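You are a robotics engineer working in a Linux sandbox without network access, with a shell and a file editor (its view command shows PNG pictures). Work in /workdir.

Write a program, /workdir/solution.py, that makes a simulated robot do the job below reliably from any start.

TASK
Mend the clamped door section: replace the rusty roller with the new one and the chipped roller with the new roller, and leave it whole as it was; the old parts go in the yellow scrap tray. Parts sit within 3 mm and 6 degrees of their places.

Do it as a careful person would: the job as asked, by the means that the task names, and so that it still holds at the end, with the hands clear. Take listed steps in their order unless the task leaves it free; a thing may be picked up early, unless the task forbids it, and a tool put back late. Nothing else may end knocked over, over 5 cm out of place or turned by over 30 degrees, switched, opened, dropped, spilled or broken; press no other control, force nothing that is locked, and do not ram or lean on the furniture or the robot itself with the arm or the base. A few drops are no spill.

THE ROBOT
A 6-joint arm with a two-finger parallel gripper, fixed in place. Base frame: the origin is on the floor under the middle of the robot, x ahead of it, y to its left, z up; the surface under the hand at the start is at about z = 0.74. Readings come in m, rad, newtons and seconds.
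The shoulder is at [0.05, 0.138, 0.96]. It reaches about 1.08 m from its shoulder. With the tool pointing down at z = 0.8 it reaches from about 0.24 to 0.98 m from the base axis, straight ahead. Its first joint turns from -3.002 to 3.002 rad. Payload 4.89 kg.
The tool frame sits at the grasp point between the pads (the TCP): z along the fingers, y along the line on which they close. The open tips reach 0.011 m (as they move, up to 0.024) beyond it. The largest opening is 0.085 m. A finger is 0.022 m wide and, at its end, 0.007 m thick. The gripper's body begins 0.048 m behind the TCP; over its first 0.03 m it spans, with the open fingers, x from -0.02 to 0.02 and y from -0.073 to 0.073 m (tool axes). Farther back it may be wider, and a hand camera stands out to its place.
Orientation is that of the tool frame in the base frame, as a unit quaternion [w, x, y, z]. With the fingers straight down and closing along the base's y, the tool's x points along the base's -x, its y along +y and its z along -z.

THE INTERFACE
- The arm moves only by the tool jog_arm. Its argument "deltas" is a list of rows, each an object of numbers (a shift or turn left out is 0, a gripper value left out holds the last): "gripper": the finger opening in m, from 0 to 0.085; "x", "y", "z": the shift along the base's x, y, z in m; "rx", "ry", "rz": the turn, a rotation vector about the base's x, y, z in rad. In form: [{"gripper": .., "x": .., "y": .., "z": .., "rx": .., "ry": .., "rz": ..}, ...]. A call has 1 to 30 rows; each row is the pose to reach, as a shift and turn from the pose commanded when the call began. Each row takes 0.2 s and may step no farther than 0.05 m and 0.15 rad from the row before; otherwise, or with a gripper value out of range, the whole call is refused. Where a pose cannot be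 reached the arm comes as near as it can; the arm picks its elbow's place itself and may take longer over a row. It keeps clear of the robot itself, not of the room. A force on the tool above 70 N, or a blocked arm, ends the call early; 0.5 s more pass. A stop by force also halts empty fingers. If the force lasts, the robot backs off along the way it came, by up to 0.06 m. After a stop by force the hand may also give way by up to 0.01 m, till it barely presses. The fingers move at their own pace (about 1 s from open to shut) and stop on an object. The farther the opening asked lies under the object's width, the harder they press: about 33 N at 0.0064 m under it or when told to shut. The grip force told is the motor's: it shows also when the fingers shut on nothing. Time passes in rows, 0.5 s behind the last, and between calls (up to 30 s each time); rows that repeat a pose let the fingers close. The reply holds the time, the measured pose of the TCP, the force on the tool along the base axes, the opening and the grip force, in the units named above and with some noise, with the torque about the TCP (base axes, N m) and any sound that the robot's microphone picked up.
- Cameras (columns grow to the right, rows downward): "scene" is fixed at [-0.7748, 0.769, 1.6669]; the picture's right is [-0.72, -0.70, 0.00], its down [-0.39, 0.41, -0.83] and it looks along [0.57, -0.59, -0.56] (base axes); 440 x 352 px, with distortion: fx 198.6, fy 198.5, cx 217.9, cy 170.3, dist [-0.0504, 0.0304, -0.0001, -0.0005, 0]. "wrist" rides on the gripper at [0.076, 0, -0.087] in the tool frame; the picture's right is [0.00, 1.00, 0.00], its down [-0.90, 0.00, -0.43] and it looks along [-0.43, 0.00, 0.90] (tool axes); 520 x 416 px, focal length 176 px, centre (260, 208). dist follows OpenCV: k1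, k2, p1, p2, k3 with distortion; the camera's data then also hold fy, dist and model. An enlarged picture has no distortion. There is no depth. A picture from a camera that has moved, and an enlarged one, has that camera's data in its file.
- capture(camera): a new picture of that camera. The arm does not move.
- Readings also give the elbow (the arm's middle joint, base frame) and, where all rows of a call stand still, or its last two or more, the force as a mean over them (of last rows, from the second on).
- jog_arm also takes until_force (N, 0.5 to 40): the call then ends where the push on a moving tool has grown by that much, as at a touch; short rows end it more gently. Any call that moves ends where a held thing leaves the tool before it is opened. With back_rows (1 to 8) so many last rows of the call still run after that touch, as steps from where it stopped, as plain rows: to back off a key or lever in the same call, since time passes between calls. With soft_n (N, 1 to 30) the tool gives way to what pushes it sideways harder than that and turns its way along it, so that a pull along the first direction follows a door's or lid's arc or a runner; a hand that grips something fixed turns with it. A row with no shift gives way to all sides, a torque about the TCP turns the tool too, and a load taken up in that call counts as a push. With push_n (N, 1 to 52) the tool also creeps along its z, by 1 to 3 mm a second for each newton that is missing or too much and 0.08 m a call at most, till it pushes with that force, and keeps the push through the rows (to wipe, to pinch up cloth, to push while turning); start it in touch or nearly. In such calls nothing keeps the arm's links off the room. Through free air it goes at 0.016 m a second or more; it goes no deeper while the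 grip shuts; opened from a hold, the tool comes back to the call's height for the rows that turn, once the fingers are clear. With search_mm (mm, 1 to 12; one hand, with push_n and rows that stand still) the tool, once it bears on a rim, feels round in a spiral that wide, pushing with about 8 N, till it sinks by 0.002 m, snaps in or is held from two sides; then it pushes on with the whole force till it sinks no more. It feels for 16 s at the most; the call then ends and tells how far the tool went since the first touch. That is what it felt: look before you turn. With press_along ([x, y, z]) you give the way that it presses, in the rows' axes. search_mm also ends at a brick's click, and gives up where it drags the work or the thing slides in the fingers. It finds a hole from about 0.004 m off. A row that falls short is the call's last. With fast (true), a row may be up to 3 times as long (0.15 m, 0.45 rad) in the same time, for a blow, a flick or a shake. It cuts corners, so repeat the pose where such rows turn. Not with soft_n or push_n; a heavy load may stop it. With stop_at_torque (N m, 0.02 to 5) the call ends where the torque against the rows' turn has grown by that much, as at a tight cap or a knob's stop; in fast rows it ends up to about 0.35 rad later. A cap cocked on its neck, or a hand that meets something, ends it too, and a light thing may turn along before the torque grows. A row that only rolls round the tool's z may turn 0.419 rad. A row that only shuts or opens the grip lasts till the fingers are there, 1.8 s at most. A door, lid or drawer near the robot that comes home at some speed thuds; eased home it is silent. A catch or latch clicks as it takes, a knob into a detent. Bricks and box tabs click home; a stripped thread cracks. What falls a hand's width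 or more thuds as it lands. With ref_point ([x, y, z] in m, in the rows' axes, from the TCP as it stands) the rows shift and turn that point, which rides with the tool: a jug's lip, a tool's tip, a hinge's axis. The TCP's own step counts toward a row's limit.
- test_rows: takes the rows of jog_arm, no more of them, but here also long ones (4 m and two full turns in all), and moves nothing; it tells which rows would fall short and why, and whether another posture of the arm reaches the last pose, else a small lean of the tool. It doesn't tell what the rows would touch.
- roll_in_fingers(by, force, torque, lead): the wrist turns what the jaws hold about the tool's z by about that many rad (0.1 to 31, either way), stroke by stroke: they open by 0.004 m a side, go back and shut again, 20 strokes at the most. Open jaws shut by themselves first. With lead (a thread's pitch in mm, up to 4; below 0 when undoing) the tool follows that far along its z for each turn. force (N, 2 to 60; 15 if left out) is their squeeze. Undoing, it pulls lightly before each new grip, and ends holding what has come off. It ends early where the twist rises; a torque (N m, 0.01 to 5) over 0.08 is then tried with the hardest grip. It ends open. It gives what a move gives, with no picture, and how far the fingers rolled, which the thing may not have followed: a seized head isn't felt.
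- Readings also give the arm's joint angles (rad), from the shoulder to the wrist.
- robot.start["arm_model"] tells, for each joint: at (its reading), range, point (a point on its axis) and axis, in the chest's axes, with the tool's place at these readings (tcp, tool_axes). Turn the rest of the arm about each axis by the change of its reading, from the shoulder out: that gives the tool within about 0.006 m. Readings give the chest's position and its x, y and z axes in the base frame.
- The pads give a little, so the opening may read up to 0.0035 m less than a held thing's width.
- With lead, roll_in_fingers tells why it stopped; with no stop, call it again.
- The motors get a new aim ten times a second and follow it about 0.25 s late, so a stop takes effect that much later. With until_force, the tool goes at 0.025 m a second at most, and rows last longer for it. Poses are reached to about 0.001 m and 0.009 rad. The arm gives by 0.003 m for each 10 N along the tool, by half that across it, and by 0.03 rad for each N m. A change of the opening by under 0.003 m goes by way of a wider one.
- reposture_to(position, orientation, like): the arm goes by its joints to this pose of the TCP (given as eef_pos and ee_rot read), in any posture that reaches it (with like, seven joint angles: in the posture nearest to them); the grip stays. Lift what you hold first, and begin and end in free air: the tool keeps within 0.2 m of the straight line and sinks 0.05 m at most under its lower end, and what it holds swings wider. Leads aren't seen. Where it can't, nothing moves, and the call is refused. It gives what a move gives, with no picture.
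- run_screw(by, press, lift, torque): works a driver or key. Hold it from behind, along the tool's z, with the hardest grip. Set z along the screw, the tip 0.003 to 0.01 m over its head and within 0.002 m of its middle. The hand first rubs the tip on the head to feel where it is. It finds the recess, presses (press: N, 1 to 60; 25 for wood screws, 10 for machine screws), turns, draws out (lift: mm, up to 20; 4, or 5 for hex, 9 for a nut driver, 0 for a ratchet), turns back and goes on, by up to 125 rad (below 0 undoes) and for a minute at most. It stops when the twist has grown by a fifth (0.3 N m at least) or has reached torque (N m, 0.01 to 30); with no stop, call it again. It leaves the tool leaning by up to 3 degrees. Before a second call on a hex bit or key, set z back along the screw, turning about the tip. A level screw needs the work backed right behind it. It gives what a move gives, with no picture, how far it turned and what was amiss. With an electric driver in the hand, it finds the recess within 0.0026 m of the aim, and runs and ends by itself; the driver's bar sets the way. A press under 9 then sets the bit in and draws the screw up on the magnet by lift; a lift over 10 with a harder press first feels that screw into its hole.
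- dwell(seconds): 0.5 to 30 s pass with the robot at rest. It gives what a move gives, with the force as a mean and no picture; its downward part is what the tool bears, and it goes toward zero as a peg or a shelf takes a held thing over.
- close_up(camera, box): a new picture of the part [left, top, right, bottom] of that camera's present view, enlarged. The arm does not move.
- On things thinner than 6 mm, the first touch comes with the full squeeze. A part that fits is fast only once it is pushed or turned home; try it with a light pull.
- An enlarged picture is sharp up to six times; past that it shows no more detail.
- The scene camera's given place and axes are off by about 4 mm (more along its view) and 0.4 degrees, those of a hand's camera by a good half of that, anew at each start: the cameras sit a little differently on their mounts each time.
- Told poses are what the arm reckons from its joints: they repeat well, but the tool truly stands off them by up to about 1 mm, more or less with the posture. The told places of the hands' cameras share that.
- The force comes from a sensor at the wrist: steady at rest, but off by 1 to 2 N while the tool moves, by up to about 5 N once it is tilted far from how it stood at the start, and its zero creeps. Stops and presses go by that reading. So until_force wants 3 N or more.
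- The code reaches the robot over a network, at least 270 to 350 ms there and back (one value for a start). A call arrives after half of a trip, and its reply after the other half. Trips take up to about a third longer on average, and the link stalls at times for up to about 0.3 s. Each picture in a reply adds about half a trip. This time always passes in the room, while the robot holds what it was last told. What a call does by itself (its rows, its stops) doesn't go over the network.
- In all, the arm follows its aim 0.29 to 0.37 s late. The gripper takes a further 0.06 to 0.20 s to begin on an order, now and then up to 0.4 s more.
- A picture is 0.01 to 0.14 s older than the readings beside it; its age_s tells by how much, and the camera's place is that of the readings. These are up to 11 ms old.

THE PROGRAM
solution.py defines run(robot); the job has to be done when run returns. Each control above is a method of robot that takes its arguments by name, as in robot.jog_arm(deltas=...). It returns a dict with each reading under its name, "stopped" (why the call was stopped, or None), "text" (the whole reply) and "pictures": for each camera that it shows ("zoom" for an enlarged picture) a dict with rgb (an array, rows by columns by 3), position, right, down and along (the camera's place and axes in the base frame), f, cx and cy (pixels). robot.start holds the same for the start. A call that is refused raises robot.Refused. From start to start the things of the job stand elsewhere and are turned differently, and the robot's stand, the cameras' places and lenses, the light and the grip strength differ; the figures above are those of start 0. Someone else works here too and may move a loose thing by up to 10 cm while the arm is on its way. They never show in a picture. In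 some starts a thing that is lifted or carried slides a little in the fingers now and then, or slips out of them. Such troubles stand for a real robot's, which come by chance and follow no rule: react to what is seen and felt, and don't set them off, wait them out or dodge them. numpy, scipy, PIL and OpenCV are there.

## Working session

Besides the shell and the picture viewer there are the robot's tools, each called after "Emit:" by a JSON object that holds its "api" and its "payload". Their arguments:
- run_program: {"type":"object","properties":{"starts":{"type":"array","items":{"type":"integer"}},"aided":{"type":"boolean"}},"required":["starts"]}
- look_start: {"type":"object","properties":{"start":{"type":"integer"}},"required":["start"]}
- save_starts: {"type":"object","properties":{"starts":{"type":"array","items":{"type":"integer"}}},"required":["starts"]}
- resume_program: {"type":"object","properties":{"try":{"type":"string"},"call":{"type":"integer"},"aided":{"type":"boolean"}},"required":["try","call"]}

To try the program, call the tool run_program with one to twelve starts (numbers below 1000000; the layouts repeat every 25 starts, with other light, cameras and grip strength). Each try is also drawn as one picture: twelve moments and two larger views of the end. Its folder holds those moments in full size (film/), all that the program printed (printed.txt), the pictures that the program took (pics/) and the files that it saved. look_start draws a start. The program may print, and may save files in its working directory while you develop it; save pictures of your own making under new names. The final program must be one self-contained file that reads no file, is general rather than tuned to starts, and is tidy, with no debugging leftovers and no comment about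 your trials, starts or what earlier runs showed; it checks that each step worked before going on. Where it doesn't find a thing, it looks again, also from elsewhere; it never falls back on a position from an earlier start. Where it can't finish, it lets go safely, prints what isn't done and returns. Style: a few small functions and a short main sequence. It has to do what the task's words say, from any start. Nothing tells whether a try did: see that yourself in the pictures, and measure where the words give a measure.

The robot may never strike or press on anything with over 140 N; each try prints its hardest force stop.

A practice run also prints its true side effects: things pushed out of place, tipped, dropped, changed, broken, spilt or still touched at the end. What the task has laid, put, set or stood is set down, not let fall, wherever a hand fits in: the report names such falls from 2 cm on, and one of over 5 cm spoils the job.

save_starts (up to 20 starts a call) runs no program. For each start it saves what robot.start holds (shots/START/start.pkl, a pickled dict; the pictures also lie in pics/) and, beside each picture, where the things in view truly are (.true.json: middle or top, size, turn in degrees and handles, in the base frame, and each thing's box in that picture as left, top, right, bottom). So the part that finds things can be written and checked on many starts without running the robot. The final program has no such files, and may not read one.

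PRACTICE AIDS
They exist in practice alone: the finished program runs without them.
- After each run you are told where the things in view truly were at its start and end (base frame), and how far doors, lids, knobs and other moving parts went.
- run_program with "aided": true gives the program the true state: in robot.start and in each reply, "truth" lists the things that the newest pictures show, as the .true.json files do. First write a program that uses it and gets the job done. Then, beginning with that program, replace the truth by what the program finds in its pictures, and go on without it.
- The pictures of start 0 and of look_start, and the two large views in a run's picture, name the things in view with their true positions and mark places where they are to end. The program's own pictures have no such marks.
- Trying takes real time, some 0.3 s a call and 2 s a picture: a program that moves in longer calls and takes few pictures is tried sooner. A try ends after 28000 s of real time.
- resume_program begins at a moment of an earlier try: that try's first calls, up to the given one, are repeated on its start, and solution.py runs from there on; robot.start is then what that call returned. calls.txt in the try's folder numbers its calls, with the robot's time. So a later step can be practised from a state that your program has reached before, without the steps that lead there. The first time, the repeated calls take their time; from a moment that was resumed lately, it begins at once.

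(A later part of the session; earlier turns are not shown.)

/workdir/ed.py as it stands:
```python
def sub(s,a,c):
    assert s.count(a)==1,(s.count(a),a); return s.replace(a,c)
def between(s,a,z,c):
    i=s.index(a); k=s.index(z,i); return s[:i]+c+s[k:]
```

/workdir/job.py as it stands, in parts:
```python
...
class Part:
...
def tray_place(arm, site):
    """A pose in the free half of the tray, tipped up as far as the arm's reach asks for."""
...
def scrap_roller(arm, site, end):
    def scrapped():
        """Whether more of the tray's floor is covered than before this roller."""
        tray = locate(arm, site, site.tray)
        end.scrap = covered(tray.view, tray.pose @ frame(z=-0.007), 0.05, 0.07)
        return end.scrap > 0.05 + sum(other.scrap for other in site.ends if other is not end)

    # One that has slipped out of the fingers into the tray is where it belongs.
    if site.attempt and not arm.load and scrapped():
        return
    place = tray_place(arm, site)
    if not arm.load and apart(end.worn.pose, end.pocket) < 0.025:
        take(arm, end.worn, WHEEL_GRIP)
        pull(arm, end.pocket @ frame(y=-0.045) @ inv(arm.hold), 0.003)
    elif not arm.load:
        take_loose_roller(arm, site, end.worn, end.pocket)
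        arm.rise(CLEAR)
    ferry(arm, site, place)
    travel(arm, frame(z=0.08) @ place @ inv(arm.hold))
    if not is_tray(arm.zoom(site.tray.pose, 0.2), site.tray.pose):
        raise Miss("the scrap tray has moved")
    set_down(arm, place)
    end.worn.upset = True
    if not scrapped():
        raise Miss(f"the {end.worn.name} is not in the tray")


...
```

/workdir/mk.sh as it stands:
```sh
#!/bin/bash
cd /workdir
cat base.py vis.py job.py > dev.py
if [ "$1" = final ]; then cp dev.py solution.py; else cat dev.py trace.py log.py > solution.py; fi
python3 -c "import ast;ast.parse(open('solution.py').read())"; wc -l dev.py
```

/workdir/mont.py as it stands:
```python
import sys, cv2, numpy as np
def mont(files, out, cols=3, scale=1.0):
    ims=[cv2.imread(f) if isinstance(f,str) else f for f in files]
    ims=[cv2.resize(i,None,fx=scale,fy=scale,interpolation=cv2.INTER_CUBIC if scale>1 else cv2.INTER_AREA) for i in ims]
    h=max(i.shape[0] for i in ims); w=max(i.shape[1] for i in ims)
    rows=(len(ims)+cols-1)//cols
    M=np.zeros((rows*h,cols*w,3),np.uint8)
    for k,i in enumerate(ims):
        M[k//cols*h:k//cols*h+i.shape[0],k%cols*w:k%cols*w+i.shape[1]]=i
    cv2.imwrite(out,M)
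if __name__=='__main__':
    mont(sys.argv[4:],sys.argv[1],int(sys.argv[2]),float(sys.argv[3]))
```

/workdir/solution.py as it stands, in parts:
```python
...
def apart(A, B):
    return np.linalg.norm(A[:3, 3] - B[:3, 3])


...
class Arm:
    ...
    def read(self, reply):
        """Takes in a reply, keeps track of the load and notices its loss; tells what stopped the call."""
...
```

```bash
cd /workdir && python3 - <<'E'
from ed import *
s=open('job.py').read()
s=sub(s,'''    # One that has slipped out of the fingers into the tray is where it belongs.
    if site.attempt and not arm.load and scrapped():
        return
    place = tray_place(arm, site)
    if not arm.load and apart(end.worn.pose, end.pocket) < 0.025:
''','''    seated = apart(end.worn.pose, end.pocket) < 0.025
    # One that has slipped out of the fingers into the tray is where it belongs.
    if not arm.load and not seated and scrapped():
        return
    place = tray_place(arm, site)
    if not arm.load and seated:
''')
open('job.py','w').write(s)
E
./mk.sh final; cp solution.py final055.py
```

```text
1259 dev.py
```

Emit:
{"api": "run_program", "payload": {"starts": [220,221,222,223,224,225,226,227,228,229]}}

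```text
start 220: the program ran to its end; ended at 615 s after 273 calls; force stops 0; side effects: none; picture: runs/055_start220/film.png
truly, at the start (base frame, m): new roller middle [0.449, 0.837, 0.749], turned 153.0 degrees; new roller middle [0.57, 0.726, 0.749], turned -123.0 degrees; cover strip middle [0.64, 0.541, 0.799], turned -45.0 degrees; chipped roller middle [0.749, 0.417, 0.777], turned -45.0 degrees; yellow scrap tray top [0.924, 0.412, 0.744], turned -44.0 degrees
truly, at the end (base frame, m): new roller middle [0.75, 0.417, 0.777], turned -45.0 degrees; new roller middle [0.516, 0.65, 0.777], turned -44.0 degrees; cover strip middle [0.64, 0.541, 0.799], turned -45.0 degrees; rusty roller middle [0.943, 0.43, 0.753], turned -43.0 degrees; chipped roller middle [0.902, 0.389, 0.753], turned -44.0 degrees; yellow scrap tray top [0.924, 0.412, 0.744], turned -44.0 degrees; new roller wheel middle [0.74, 0.407, 0.777], turned to 18.9 degrees (shut 0.0, open 360.0); chipped roller wheel middle [0.893, 0.379, 0.753], turned to 0.0 degrees (shut 0.0, open 360.0); rusty roller wheel middle [0.933, 0.42, 0.753], turned to 0.0 degrees (shut 0.0, open 360.0); yellow scrap tray middle [0.924, 0.412, 0.755], turned -44.0 degrees; leaflet middle [0.835, 0.749, 0.875], turned -40.0 degrees; new roller wheel middle [0.506, 0.641, 0.777], turned to -0.8 degrees (shut 0.0, open 360.0)
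truly, parts that move: chipped roller wheel turns from 0 (shut) to 360 (open) degrees: 0 at the start, 0 to 0 on the way, 0 at the end; new roller wheel turns from 0 (shut) to 360 (open) degrees: 0 at the start, -1 to 19.2 on the way, 18.9 at the end; rusty roller wheel turns from 0 (shut) to 360 (open) degrees: 0 at the start, 0 to 0 on the way, 0 at the end; new roller wheel turns from 0 (shut) to 360 (open) degrees: 0 at the start, 0 to 0 on the way, 0 at the end; new roller wheel turns from 0 (shut) to 360 (open) degrees: 0 at the start, 0 to 0 on the way, 0 at the end; new roller wheel turns from 0 (shut) to 360 (open) degrees: -0.8 at the start, -0.8 to -0.8 on the way, -0.8 at the end; new roller wheel turns from 0 (shut) to 360 (open) degrees: 19.2 at the start, 19.2 to 19.2 on the way, 19.2 at the end; new roller wheel turns from 0 (shut) to 360 (open) degrees: 19.2 at the start, 19.2 to 19.2 on the way, 19.2 at the end
Miss: the new roller is not where it was
The door section is mended.

start 221: the program ran to its end; ended at 644 s after 269 calls; force stops 0; side effects: none; picture: runs/055_start221/film.png
truly, at the start (base frame, m): new roller middle [0.473, 0.704, 0.749], turned -123.0 degrees; new roller middle [0.479, 0.275, 0.749], turned 134.0 degrees; cover strip middle [0.64, 0.4, 0.799], turned -45.0 degrees; rusty roller middle [0.516, 0.509, 0.777], turned -45.0 degrees; yellow scrap tray top [0.884, 0.137, 0.744], turned -63.0 degrees; side plate middle [0.192, 0.764, 0.751], turned -45.0 degrees; plate rest middle [0.192, 0.764, 0.745], turned -45.0 degrees
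truly, at the end (base frame, m): new roller middle [0.516, 0.509, 0.777], turned -45.0 degrees; new roller middle [0.75, 0.276, 0.777], turned -45.0 degrees; cover strip middle [0.64, 0.4, 0.799], turned -45.0 degrees; rusty roller middle [0.913, 0.151, 0.753], turned -63.0 degrees; chipped roller middle [0.856, 0.122, 0.753], turned -62.0 degrees; yellow scrap tray top [0.884, 0.137, 0.744], turned -63.0 degrees; new roller wheel middle [0.74, 0.266, 0.777], turned to 20.1 degrees (shut 0.0, open 360.0); chipped roller wheel middle [0.844, 0.115, 0.753], turned to 0.0 degrees (shut 0.0, open 360.0); rusty roller wheel middle [0.901, 0.145, 0.753], turned to -0.0 degrees (shut 0.0, open 360.0); yellow scrap tray middle [0.884, 0.137, 0.755], turned -63.0 degrees; leaflet middle [0.927, 0.568, 0.875], turned -44.0 degrees; new roller wheel middle [0.507, 0.499, 0.777], turned to 2.1 degrees (shut 0.0, open 360.0)
truly, parts that move: rusty roller wheel turns from 0 (shut) to 360 (open) degrees: 0 at the start, 0 to 0 on the way, -0 at the end; chipped roller wheel turns from 0 (shut) to 360 (open) degrees: 0 at the start, 0 to 0 on the way, 0 at the end; new roller wheel turns from 0 (shut) to 360 (open) degrees: 0 at the start, 0 to 20.2 on the way, 20.1 at the end; new roller wheel turns from 0 (shut) to 360 (open) degrees: 0 at the start, 0 to 0 on the way, 0 at the end; new roller wheel turns from 0 (shut) to 360 (open) degrees: 1.3 at the start, 1.3 to 1.3 on the way, 1.3 at the end; new roller wheel turns from 0 (shut) to 360 (open) degrees: 1.7 at the start, 1.7 to 1.7 on the way, 1.7 at the end; new roller wheel turns from 0 (shut) to 360 (open) degrees: 1.7 at the start, 1.7 to 1.7 on the way, 1.7 at the end; new roller wheel turns from 0 (shut) to 360 (open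) degrees: 1.7 at the start, 1.7 to 1.7 on the way, 1.7 at the end
Miss: the new roller slipped out of the fingers
The door section is mended.

start 222: the program ran to its end; ended at 573 s after 236 calls; force stops 0; side effects: none; picture: runs/055_start222/film.png
truly, at the start (base frame, m): new roller middle [0.497, 0.784, 0.749], turned -16.0 degrees; new roller middle [0.666, 0.7, 0.749], turned -161.0 degrees; cover strip middle [0.711, 0.47, 0.799], turned -45.0 degrees; rusty roller middle [0.587, 0.579, 0.777], turned -45.0 degrees; chipped roller middle [0.82, 0.346, 0.777], turned -45.0 degrees; yellow scrap tray top [1.035, 0.303, 0.744], turned -77.0 degrees; rusty roller wheel middle [0.577, 0.57, 0.777], turned to 0.0 degrees (shut 0.0, open 360.0)
truly, at the end (base frame, m): new roller middle [0.82, 0.347, 0.777], turned -45.0 degrees; new roller middle [0.586, 0.58, 0.777], turned -45.0 degrees; cover strip middle [0.711, 0.47, 0.799], turned -45.0 degrees; rusty roller middle [1.064, 0.309, 0.753], turned -77.0 degrees; chipped roller middle [1.003, 0.296, 0.753], turned -77.0 degrees; yellow scrap tray top [1.035, 0.303, 0.744], turned -77.0 degrees; new roller wheel middle [0.577, 0.57, 0.777], turned to -0.3 degrees (shut 0.0, open 360.0); leaflet middle [0.905, 0.702, 0.875], turned -47.0 degrees; end block middle [0.396, 0.814, 0.752], turned -42.0 degrees; grease tub middle [0.587, 0.926, 0.775], turned -33.0 degrees; new roller wheel middle [0.81, 0.337, 0.777], turned to 0.2 degrees (shut 0.0, open 360.0); axle cap middle [0.414, 0.88, 0.747], turned -45.0 degrees
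truly, parts that move: rusty roller wheel turns from 0 (shut) to 360 (open) degrees: 0 at the start, 0 to 0 on the way, -0 at the end; chipped roller wheel turns from 0 (shut) to 360 (open) degrees: 0 at the start, 0 to 0 on the way, 0 at the end; new roller wheel turns from 0 (shut) to 360 (open) degrees: 0 at the start, -0.3 to 0.2 on the way, 0.2 at the end; new roller wheel turns from 0 (shut) to 360 (open) degrees: 0 at the start, 0 to 0 on the way, 0 at the end; new roller wheel turns from 0 (shut) to 360 (open) degrees: 0 at the start, 0 to 0 on the way, 0 at the end; new roller wheel turns from 0 (shut) to 360 (open) degrees: 0.1 at the start, 0.1 to 0.1 on the way, 0.1 at the end; new roller wheel turns from 0 (shut) to 360 (open) degrees: 0.1 at the start, 0.1 to 0.1 on the way, 0.1 at the end; new roller wheel turns from 0 (shut) to 360 (open) degrees: 0.1 at the start, 0.1 to 0.1 on the way, 0.1 at the end
The door section is mended.

start 223: the program ran to its end; ended at 606 s after 258 calls; force stops 0; side effects: none; picture: runs/055_start223/film.png
truly, at the start (base frame, m): new roller middle [0.617, 0.733, 0.749], turned -151.0 degrees; new roller middle [0.534, 0.768, 0.749], turned 40.0 degrees; cover strip middle [0.675, 0.506, 0.799], turned -45.0 degrees; rusty roller middle [0.551, 0.615, 0.777], turned -45.0 degrees; chipped roller middle [0.784, 0.382, 0.777], turned -45.0 degrees; yellow scrap tray top [0.953, 0.293, 0.744], turned -8.0 degrees; chipped roller wheel middle [0.775, 0.372, 0.777], turned to 0.0 degrees (shut 0.0, open 360.0)
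truly, at the end (base frame, m): new roller middle [0.784, 0.382, 0.777], turned -45.0 degrees; new roller middle [0.551, 0.615, 0.777], turned -45.0 degrees; cover strip middle [0.675, 0.506, 0.799], turned -45.0 degrees; rusty roller middle [0.956, 0.32, 0.753], turned -6.0 degrees; chipped roller middle [0.949, 0.262, 0.753], turned -9.0 degrees; yellow scrap tray top [0.953, 0.293, 0.744], turned -8.0 degrees; new roller wheel middle [0.541, 0.606, 0.777], turned to -45.7 degrees (shut 0.0, open 360.0); end block middle [0.361, 0.85, 0.752], turned -42.0 degrees; grease tub middle [0.551, 0.962, 0.775], turned -33.0 degrees; leaflet middle [0.914, 0.684, 0.875], turned -49.0 degrees; new roller wheel middle [0.774, 0.373, 0.777], turned to -6.9 degrees (shut 0.0, open 360.0); axle cap middle [0.378, 0.916, 0.747], turned -45.0 degrees
truly, parts that move: chipped roller wheel turns from 0 (shut) to 360 (open) degrees: 0 at the start, 0 to 0 on the way, 0 at the end; rusty roller wheel turns from 0 (shut) to 360 (open) degrees: 0 at the start, -0.1 to 0 on the way, -0.1 at the end; new roller wheel turns from 0 (shut) to 360 (open) degrees: 0 at the start, -45.8 to 4.3 on the way, -45.7 at the end; new roller wheel turns from 0 (shut) to 360 (open) degrees: 0 at the start, 0 to 0 on the way, 0 at the end; new roller wheel turns from 0 (shut) to 360 (open) degrees: 0 at the start, 0 to 0 on the way, 0 at the end; new roller wheel turns from 0 (shut) to 360 (open) degrees: -42.1 at the start, -42.1 to -42.1 on the way, -42.1 at the end; new roller wheel turns from 0 (shut) to 360 (open) degrees: -42.2 at the start, -42.2 to -42.2 on the way, -42.2 at the end; new roller wheel turns from 0 (shut) to 360 (open) degrees: -42.2 at the start, -42.2 to -42.2 on the way,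 -42.2 at the end
Miss: the new roller slipped out of the fingers
The door section is mended.

start 224: the program ran to its end; ended at 569 s after 248 calls; force stops 0; side effects: none; picture: runs/055_start224/film.png
truly, at the start (base frame, m): new roller middle [0.649, 0.395, 0.749], turned 127.0 degrees; new roller middle [0.541, 0.74, 0.749], turned 162.0 degrees; cover strip middle [0.746, 0.506, 0.799], turned -45.0 degrees; rusty roller middle [0.622, 0.615, 0.777], turned -45.0 degrees; chipped roller middle [0.855, 0.382, 0.777], turned -45.0 degrees; yellow scrap tray top [0.975, 0.273, 0.744], turned -38.0 degrees
truly, at the end (base frame, m): new roller middle [0.855, 0.382, 0.777], turned -45.0 degrees; new roller middle [0.622, 0.616, 0.777], turned -45.0 degrees; cover strip middle [0.746, 0.506, 0.799], turned -45.0 degrees; rusty roller middle [0.992, 0.293, 0.753], turned -37.0 degrees; chipped roller middle [0.956, 0.247, 0.753], turned -37.0 degrees; yellow scrap tray top [0.975, 0.273, 0.744], turned -38.0 degrees; new roller wheel middle [0.612, 0.606, 0.777], turned to 24.9 degrees (shut 0.0, open 360.0); leaflet middle [0.888, 0.662, 0.875], turned -55.0 degrees; end block middle [0.431, 0.85, 0.752], turned -42.0 degrees; grease tub middle [0.622, 0.962, 0.775], turned -33.0 degrees; new roller wheel middle [0.846, 0.372, 0.777], turned to 20.4 degrees (shut 0.0, open 360.0); axle cap middle [0.449, 0.916, 0.747], turned -45.0 degrees
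truly, parts that move: chipped roller wheel turns from 0 (shut) to 360 (open) degrees: 0 at the start, 0 to 0 on the way, 0 at the end; rusty roller wheel turns from 0 (shut) to 360 (open) degrees: 0 at the start, 0 to 0 on the way, -0 at the end; new roller wheel turns from 0 (shut) to 360 (open) degrees: 0 at the start, -0.1 to 24.9 on the way, 24.9 at the end; new roller wheel turns from 0 (shut) to 360 (open) degrees: 0 at the start, 0 to 0 on the way, 0 at the end; new roller wheel turns from 0 (shut) to 360 (open) degrees: 0 at the start, 0 to 0 on the way, 0 at the end; new roller wheel turns from 0 (shut) to 360 (open) degrees: 24.8 at the start, 24.8 to 24.8 on the way, 24.8 at the end; new roller wheel turns from 0 (shut) to 360 (open) degrees: 24.9 at the start, 24.9 to 24.9 on the way, 24.9 at the end; new roller wheel turns from 0 (shut) to 360 (open) degrees: 20.4 at the start, 20.4 to 20.4 on the way, 20.4 at the end
The door section is mended.

start 225: the program ran to its end; ended at 588 s after 266 calls; force stops 0; side effects: none; picture: runs/055_start225/film.png
truly, at the start (base frame, m): new roller middle [0.463, 0.593, 0.749], turned -2.0 degrees; new roller middle [0.496, 0.736, 0.749], turned 108.0 degrees; cover strip middle [0.675, 0.506, 0.799], turned -45.0 degrees; rusty roller middle [0.551, 0.615, 0.777], turned -45.0 degrees; chipped roller middle [0.785, 0.381, 0.777], turned -45.0 degrees; yellow scrap tray top [0.966, 0.304, 0.744], turned -31.0 degrees; new roller wheel middle [0.463, 0.58, 0.749], turned to 0.0 degrees (shut 0.0, open 360.0); rusty roller wheel middle [0.542, 0.605, 0.777], turned to 0.0 degrees (shut 0.0, open 360.0)
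truly, at the end (base frame, m): new roller middle [0.785, 0.381, 0.777], turned -45.0 degrees; new roller middle [0.551, 0.615, 0.777], turned -45.0 degrees; cover strip middle [0.675, 0.506, 0.799], turned -45.0 degrees; rusty roller middle [0.979, 0.327, 0.753], turned -31.0 degrees; chipped roller middle [0.949, 0.277, 0.753], turned -31.0 degrees; yellow scrap tray top [0.966, 0.304, 0.744], turned -31.0 degrees; new roller wheel middle [0.542, 0.606, 0.777], turned to 0.1 degrees (shut 0.0, open 360.0); leaflet middle [0.744, 0.737, 0.875], turned -46.0 degrees; end block middle [0.361, 0.849, 0.752], turned -42.0 degrees; grease tub middle [0.552, 0.962, 0.775], turned -33.0 degrees; new roller wheel middle [0.776, 0.372, 0.777], turned to 1.0 degrees (shut 0.0, open 360.0); axle cap middle [0.378, 0.916, 0.747], turned -45.0 degrees
truly, parts that move: new roller wheel turns from 0 (shut) to 360 (open) degrees: 0 at the start, 0 to 1 on the way, 1 at the end; rusty roller wheel turns from 0 (shut) to 360 (open) degrees: 0 at the start, 0 to 0 on the way, -0 at the end; chipped roller wheel turns from 0 (shut) to 360 (open) degrees: 0 at the start, 0 to 0 on the way, 0 at the end; new roller wheel turns from 0 (shut) to 360 (open) degrees: 0 at the start, 0 to 0 on the way, 0 at the end; new roller wheel turns from 0 (shut) to 360 (open) degrees: 0 at the start, 0 to 0 on the way, 0 at the end; new roller wheel turns from 0 (shut) to 360 (open) degrees: 0 at the start, 0 to 0 on the way, 0 at the end; new roller wheel turns from 0 (shut) to 360 (open) degrees: 0 at the start, 0 to 0 on the way, 0 at the end; new roller wheel turns from 0 (shut) to 360 (open) degrees: 0 at the start, 0 to 0 on the way, 0 at the end
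Miss: the new roller has slid in the fingers
The door section is mended.

start 226: the program ran to its end; ended at 646 s after 267 calls; force stops 0; side effects: none; picture: runs/055_start226/film.png
truly, at the start (base frame, m): new roller middle [0.464, 0.772, 0.749], turned 149.0 degrees; new roller middle [0.564, 0.753, 0.749], turned -135.0 degrees; cover strip middle [0.64, 0.541, 0.799], turned -45.0 degrees; rusty roller middle [0.516, 0.65, 0.777], turned -45.0 degrees; chipped roller middle [0.749, 0.417, 0.777], turned -45.0 degrees; yellow scrap tray top [0.944, 0.396, 0.744], turned -50.0 degrees
truly, at the end (base frame, m): new roller middle [0.75, 0.417, 0.777], turned -45.0 degrees; new roller middle [0.516, 0.65, 0.777], turned -45.0 degrees; cover strip middle [0.64, 0.541, 0.799], turned -45.0 degrees; rusty roller middle [0.965, 0.411, 0.753], turned -50.0 degrees; chipped roller middle [0.92, 0.374, 0.753], turned -50.0 degrees; yellow scrap tray top [0.944, 0.396, 0.744], turned -50.0 degrees; new roller wheel middle [0.74, 0.407, 0.777], turned to 17.8 degrees (shut 0.0, open 360.0); chipped roller wheel middle [0.91, 0.366, 0.753], turned to -0.0 degrees (shut 0.0, open 360.0); yellow scrap tray middle [0.944, 0.396, 0.755], turned -50.0 degrees; rusty roller wheel middle [0.955, 0.402, 0.753], turned to -0.0 degrees (shut 0.0, open 360.0); leaflet middle [0.817, 0.766, 0.875], turned -51.0 degrees; new roller wheel middle [0.507, 0.64, 0.777], turned to -13.2 degrees (shut 0.0, open 360.0)
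truly, parts that move: chipped roller wheel turns from 0 (shut) to 360 (open) degrees: 0 at the start, 0 to 0 on the way, -0 at the end; rusty roller wheel turns from 0 (shut) to 360 (open) degrees: 0 at the start, 0 to 0 on the way, -0 at the end; new roller wheel turns from 0 (shut) to 360 (open) degrees: 0 at the start, 0 to 0 on the way, 0 at the end; new roller wheel turns from 0 (shut) to 360 (open) degrees: 0 at the start, 0 to 0 on the way, 0 at the end; new roller wheel turns from 0 (shut) to 360 (open) degrees: 0 at the start, -21.1 to 17.9 on the way, 17.8 at the end; new roller wheel turns from 0 (shut) to 360 (open) degrees: -10.1 at the start, -10.1 to -10.1 on the way, -10.1 at the end; new roller wheel turns from 0 (shut) to 360 (open) degrees: -13.3 at the start, -13.3 to -13.3 on the way, -13.3 at the end; new roller wheel turns from 0 (shut) to 360 (open) degrees: -13.2 at the start, -13.2 to -13.2 on the way, -13.2 at the end
Miss: the new roller is not where it was
The door section is mended.

start 227: the program ran to its end; ended at 554 s after 236 calls; force stops 0; side effects: none; picture: runs/055_start227/film.png
truly, at the start (base frame, m): new roller middle [0.707, 0.649, 0.749], turned 87.0 degrees; new roller middle [0.555, 0.708, 0.749], turned -154.0 degrees; cover strip middle [0.71, 0.4, 0.799], turned -45.0 degrees; rusty roller middle [0.586, 0.509, 0.777], turned -45.0 degrees; chipped roller middle [0.82, 0.276, 0.777], turned -45.0 degrees; yellow scrap tray top [0.905, 0.134, 0.744], turned -73.0 degrees; chipped roller wheel middle [0.81, 0.266, 0.777], turned to 0.0 degrees (shut 0.0, open 360.0)
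truly, at the end (base frame, m): new roller middle [0.82, 0.276, 0.777], turned -45.0 degrees; new roller middle [0.587, 0.509, 0.777], turned -45.0 degrees; cover strip middle [0.71, 0.4, 0.799], turned -45.0 degrees; rusty roller middle [0.935, 0.144, 0.753], turned -73.0 degrees; chipped roller middle [0.875, 0.125, 0.753], turned -73.0 degrees; yellow scrap tray top [0.905, 0.134, 0.744], turned -73.0 degrees; new roller wheel middle [0.577, 0.499, 0.777], turned to 30.5 degrees (shut 0.0, open 360.0); end block middle [0.396, 0.744, 0.752], turned -42.0 degrees; grease tub middle [0.587, 0.856, 0.775], turned -33.0 degrees; leaflet middle [0.943, 0.635, 0.875], turned -46.0 degrees; new roller wheel middle [0.81, 0.266, 0.777], turned to 12.1 degrees (shut 0.0, open 360.0); axle cap middle [0.413, 0.81, 0.747], turned -45.0 degrees
truly, parts that move: chipped roller wheel turns from 0 (shut) to 360 (open) degrees: 0 at the start, 0 to 0 on the way, 0 at the end; rusty roller wheel turns from 0 (shut) to 360 (open) degrees: 0 at the start, 0 to 0 on the way, 0 at the end; new roller wheel turns from 0 (shut) to 360 (open) degrees: 0 at the start, -0.1 to 30.5 on the way, 30.5 at the end; new roller wheel turns from 0 (shut) to 360 (open) degrees: 0 at the start, 0 to 0 on the way, 0 at the end; new roller wheel turns from 0 (shut) to 360 (open) degrees: 0 at the start, 0 to 0 on the way, 0 at the end; new roller wheel turns from 0 (shut) to 360 (open) degrees: 30.5 at the start, 30.5 to 30.5 on the way, 30.5 at the end; new roller wheel turns from 0 (shut) to 360 (open) degrees: 12.1 at the start, 12.1 to 12.1 on the way, 12.1 at the end; new roller wheel turns from 0 (shut) to 360 (open) degrees: 12.1 at the start, 12.1 to 12.1 on the way, 12.1 at the end
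The door section is mended.

start 228: the program ran to its end; ended at 677 s after 300 calls; force stops 0; side effects: none; picture: runs/055_start228/film.png
truly, at the start (base frame, m): new roller middle [0.537, 0.772, 0.749], turned -79.0 degrees; new roller middle [0.436, 0.483, 0.749], turned 179.0 degrees; cover strip middle [0.605, 0.576, 0.799], turned -45.0 degrees; rusty roller middle [0.48, 0.686, 0.777], turned -45.0 degrees; chipped roller middle [0.714, 0.452, 0.777], turned -45.0 degrees; yellow scrap tray top [0.763, 0.297, 0.744], turned -17.0 degrees; yellow scrap tray middle [0.763, 0.297, 0.755], turned -17.0 degrees
truly, at the end (base frame, m): new roller middle [0.481, 0.685, 0.777], turned -45.0 degrees; new roller middle [0.714, 0.452, 0.777], turned -45.0 degrees; cover strip middle [0.605, 0.576, 0.799], turned -45.0 degrees; rusty roller middle [0.774, 0.328, 0.753], turned -17.0 degrees; chipped roller middle [0.755, 0.267, 0.753], turned -17.0 degrees; yellow scrap tray top [0.763, 0.297, 0.744], turned -17.0 degrees; new roller wheel middle [0.472, 0.676, 0.777], turned to -3.8 degrees (shut 0.0, open 360.0); end block middle [0.29, 0.92, 0.752], turned -42.0 degrees; leaflet middle [0.824, 0.809, 0.875], turned -52.0 degrees; grease tub middle [0.481, 1.032, 0.775], turned -33.0 degrees; new roller wheel middle [0.705, 0.442, 0.777], turned to 7.0 degrees (shut 0.0, open 360.0); axle cap middle [0.308, 0.986, 0.747], turned -45.0 degrees
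truly, parts that move: chipped roller wheel turns from 0 (shut) to 360 (open) degrees: 0 at the start, 0 to 0 on the way, 0 at the end; rusty roller wheel turns from 0 (shut) to 360 (open) degrees: 0 at the start, 0 to 0 on the way, -0 at the end; new roller wheel turns from 0 (shut) to 360 (open) degrees: 0 at the start, 0 to 0 on the way, 0 at the end; new roller wheel turns from 0 (shut) to 360 (open) degrees: 0 at the start, 0 to 0 on the way, 0 at the end; new roller wheel turns from 0 (shut) to 360 (open) degrees: 0 at the start, -3.8 to 7.1 on the way, -3.8 at the end; new roller wheel turns from 0 (shut) to 360 (open) degrees: -3.7 at the start, -3.7 to -3.7 on the way, -3.7 at the end; new roller wheel turns from 0 (shut) to 360 (open) degrees: -3.8 at the start, -3.8 to -3.8 on the way, -3.8 at the end; new roller wheel turns from 0 (shut) to 360 (open) degrees: 5.4 at the start, 5.4 to 5.4 on the way, 5.4 at the end
Miss: the new roller has slid in the fingers
Miss: the new roller is not where it was
The door section is mended.

start 229: the program ran to its end; ended at 588 s after 257 calls; force stops 0; side effects: none; picture: runs/055_start229/film.png
truly, at the start (base frame, m): new roller middle [0.582, 0.343, 0.749], turned 106.0 degrees; cover strip middle [0.605, 0.506, 0.799], turned -45.0 degrees; chipped roller middle [0.714, 0.381, 0.777], turned -45.0 degrees; yellow scrap tray top [0.802, 0.268, 0.744], turned -50.0 degrees
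truly, at the end (base frame, m): new roller middle [0.48, 0.615, 0.777], turned -45.0 degrees; new roller middle [0.714, 0.381, 0.777], turned -45.0 degrees; cover strip middle [0.605, 0.506, 0.799], turned -45.0 degrees; rusty roller middle [0.828, 0.289, 0.753], turned -51.0 degrees; chipped roller middle [0.778, 0.248, 0.753], turned -50.0 degrees; yellow scrap tray top [0.802, 0.268, 0.744], turned -50.0 degrees; new roller wheel middle [0.471, 0.606, 0.777], turned to 24.8 degrees (shut 0.0, open 360.0); leaflet middle [0.795, 0.746, 0.875], turned -39.0 degrees; end block middle [0.29, 0.849, 0.752], turned -42.0 degrees; grease tub middle [0.481, 0.962, 0.775], turned -33.0 degrees; new roller wheel middle [0.705, 0.372, 0.777], turned to 17.7 degrees (shut 0.0, open 360.0); axle cap middle [0.308, 0.916, 0.747], turned -45.0 degrees
truly, parts that move: chipped roller wheel turns from 0 (shut) to 360 (open) degrees: 0 at the start, 0 to 0 on the way, 0 at the end; new roller wheel turns from 0 (shut) to 360 (open) degrees: 0 at the start, 0 to 24.8 on the way, 24.8 at the end; rusty roller wheel turns from 0 (shut) to 360 (open) degrees: 0 at the start, 0 to 0 on the way, -0 at the end; new roller wheel turns from 0 (shut) to 360 (open) degrees: 0 at the start, 0 to 0 on the way, 0 at the end; new roller wheel turns from 0 (shut) to 360 (open) degrees: 0 at the start, 0 to 0 on the way, 0 at the end; new roller wheel turns from 0 (shut) to 360 (open) degrees: 24.7 at the start, 24.7 to 24.7 on the way, 24.7 at the end; new roller wheel turns from 0 (shut) to 360 (open) degrees: 24.8 at the start, 24.8 to 24.8 on the way, 24.8 at the end; new roller wheel turns from 0 (shut) to 360 (open) degrees: 17.7 at the start, 17.7 to 17.7 on the way, 17.7 at the end
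The door section is mended.
```

View /workdir/runs/055_start223/film.png

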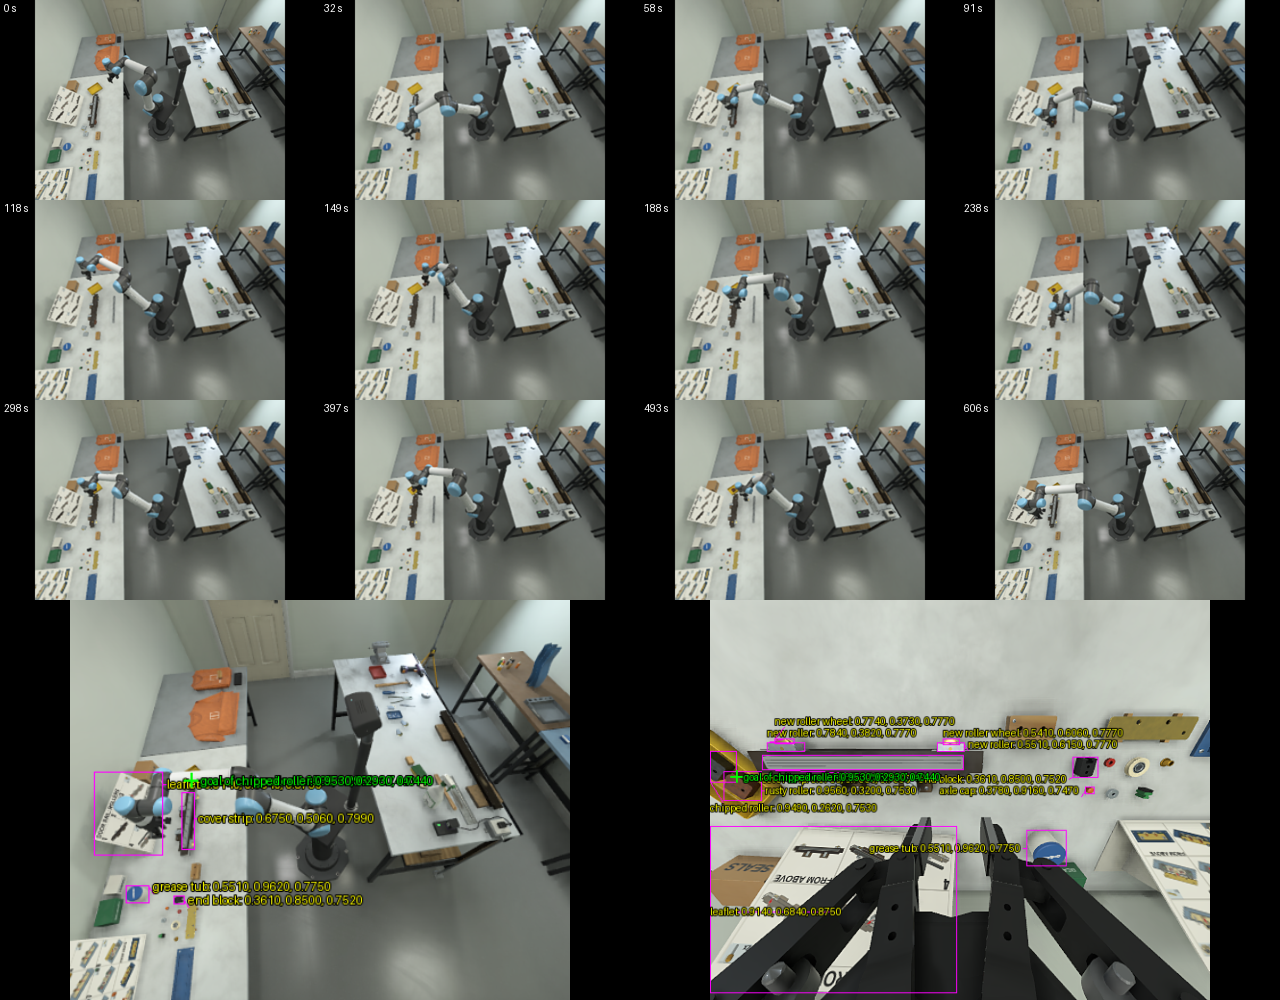

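```bash
cd /workdir; ls runs/055_start223 runs/055_start223/film; cat t55.py
```

```text
runs/055_start223:
calls.txt
film
film.png
pics
printed.txt
solution.py

runs/055_start223/film:
00_0s.png
01_32s.png
02_58s.png
03_91s.png
04_118s.png
05_149s.png
06_188s.png
07_238s.png
08_298s.png
09_397s.png
10_493s.png
11_606s.png
from dev import *
import glob,json,sys
from mont import mont
def pics(run):
    out={}
    for f in sorted(glob.glob(f'/workdir/runs/{run}/pics/*zoom.png')):
        p=json.load(open(f[:-3]+'json')); p['rgb']=cv2.imread(f)[...,::-1].copy(); out[int(f.split('/')[-1][:3])]=View(p,np.eye(4))
    return out
def show(V,ks,cols=4,s=0.75):
    ims=[]
    for k in ks:
        im=V[k].rgb[::-1,::-1,::-1].astype(np.uint8).copy(); cv2.putText(im,str(k),(5,18),0,0.6,(255,0,255),2); ims.append(im)
    mont(ims,'/workdir/v/m.png',cols,s)
if __name__=='__main__':
    V=pics('049_start219'); D=frame(0.64,0.4,0,-np.pi/4)
    ks=[k for k in V if 80<k<165]
    print([(k,np.round(carry(inv(D),V[k].camera[:3,3])[:2]+[0,0.076],2).tolist()) for k in ks])
    print(carry(inv(D),[0.312,0.396,0]))
    show(V,[k for k in ks if k>102][:12])
```

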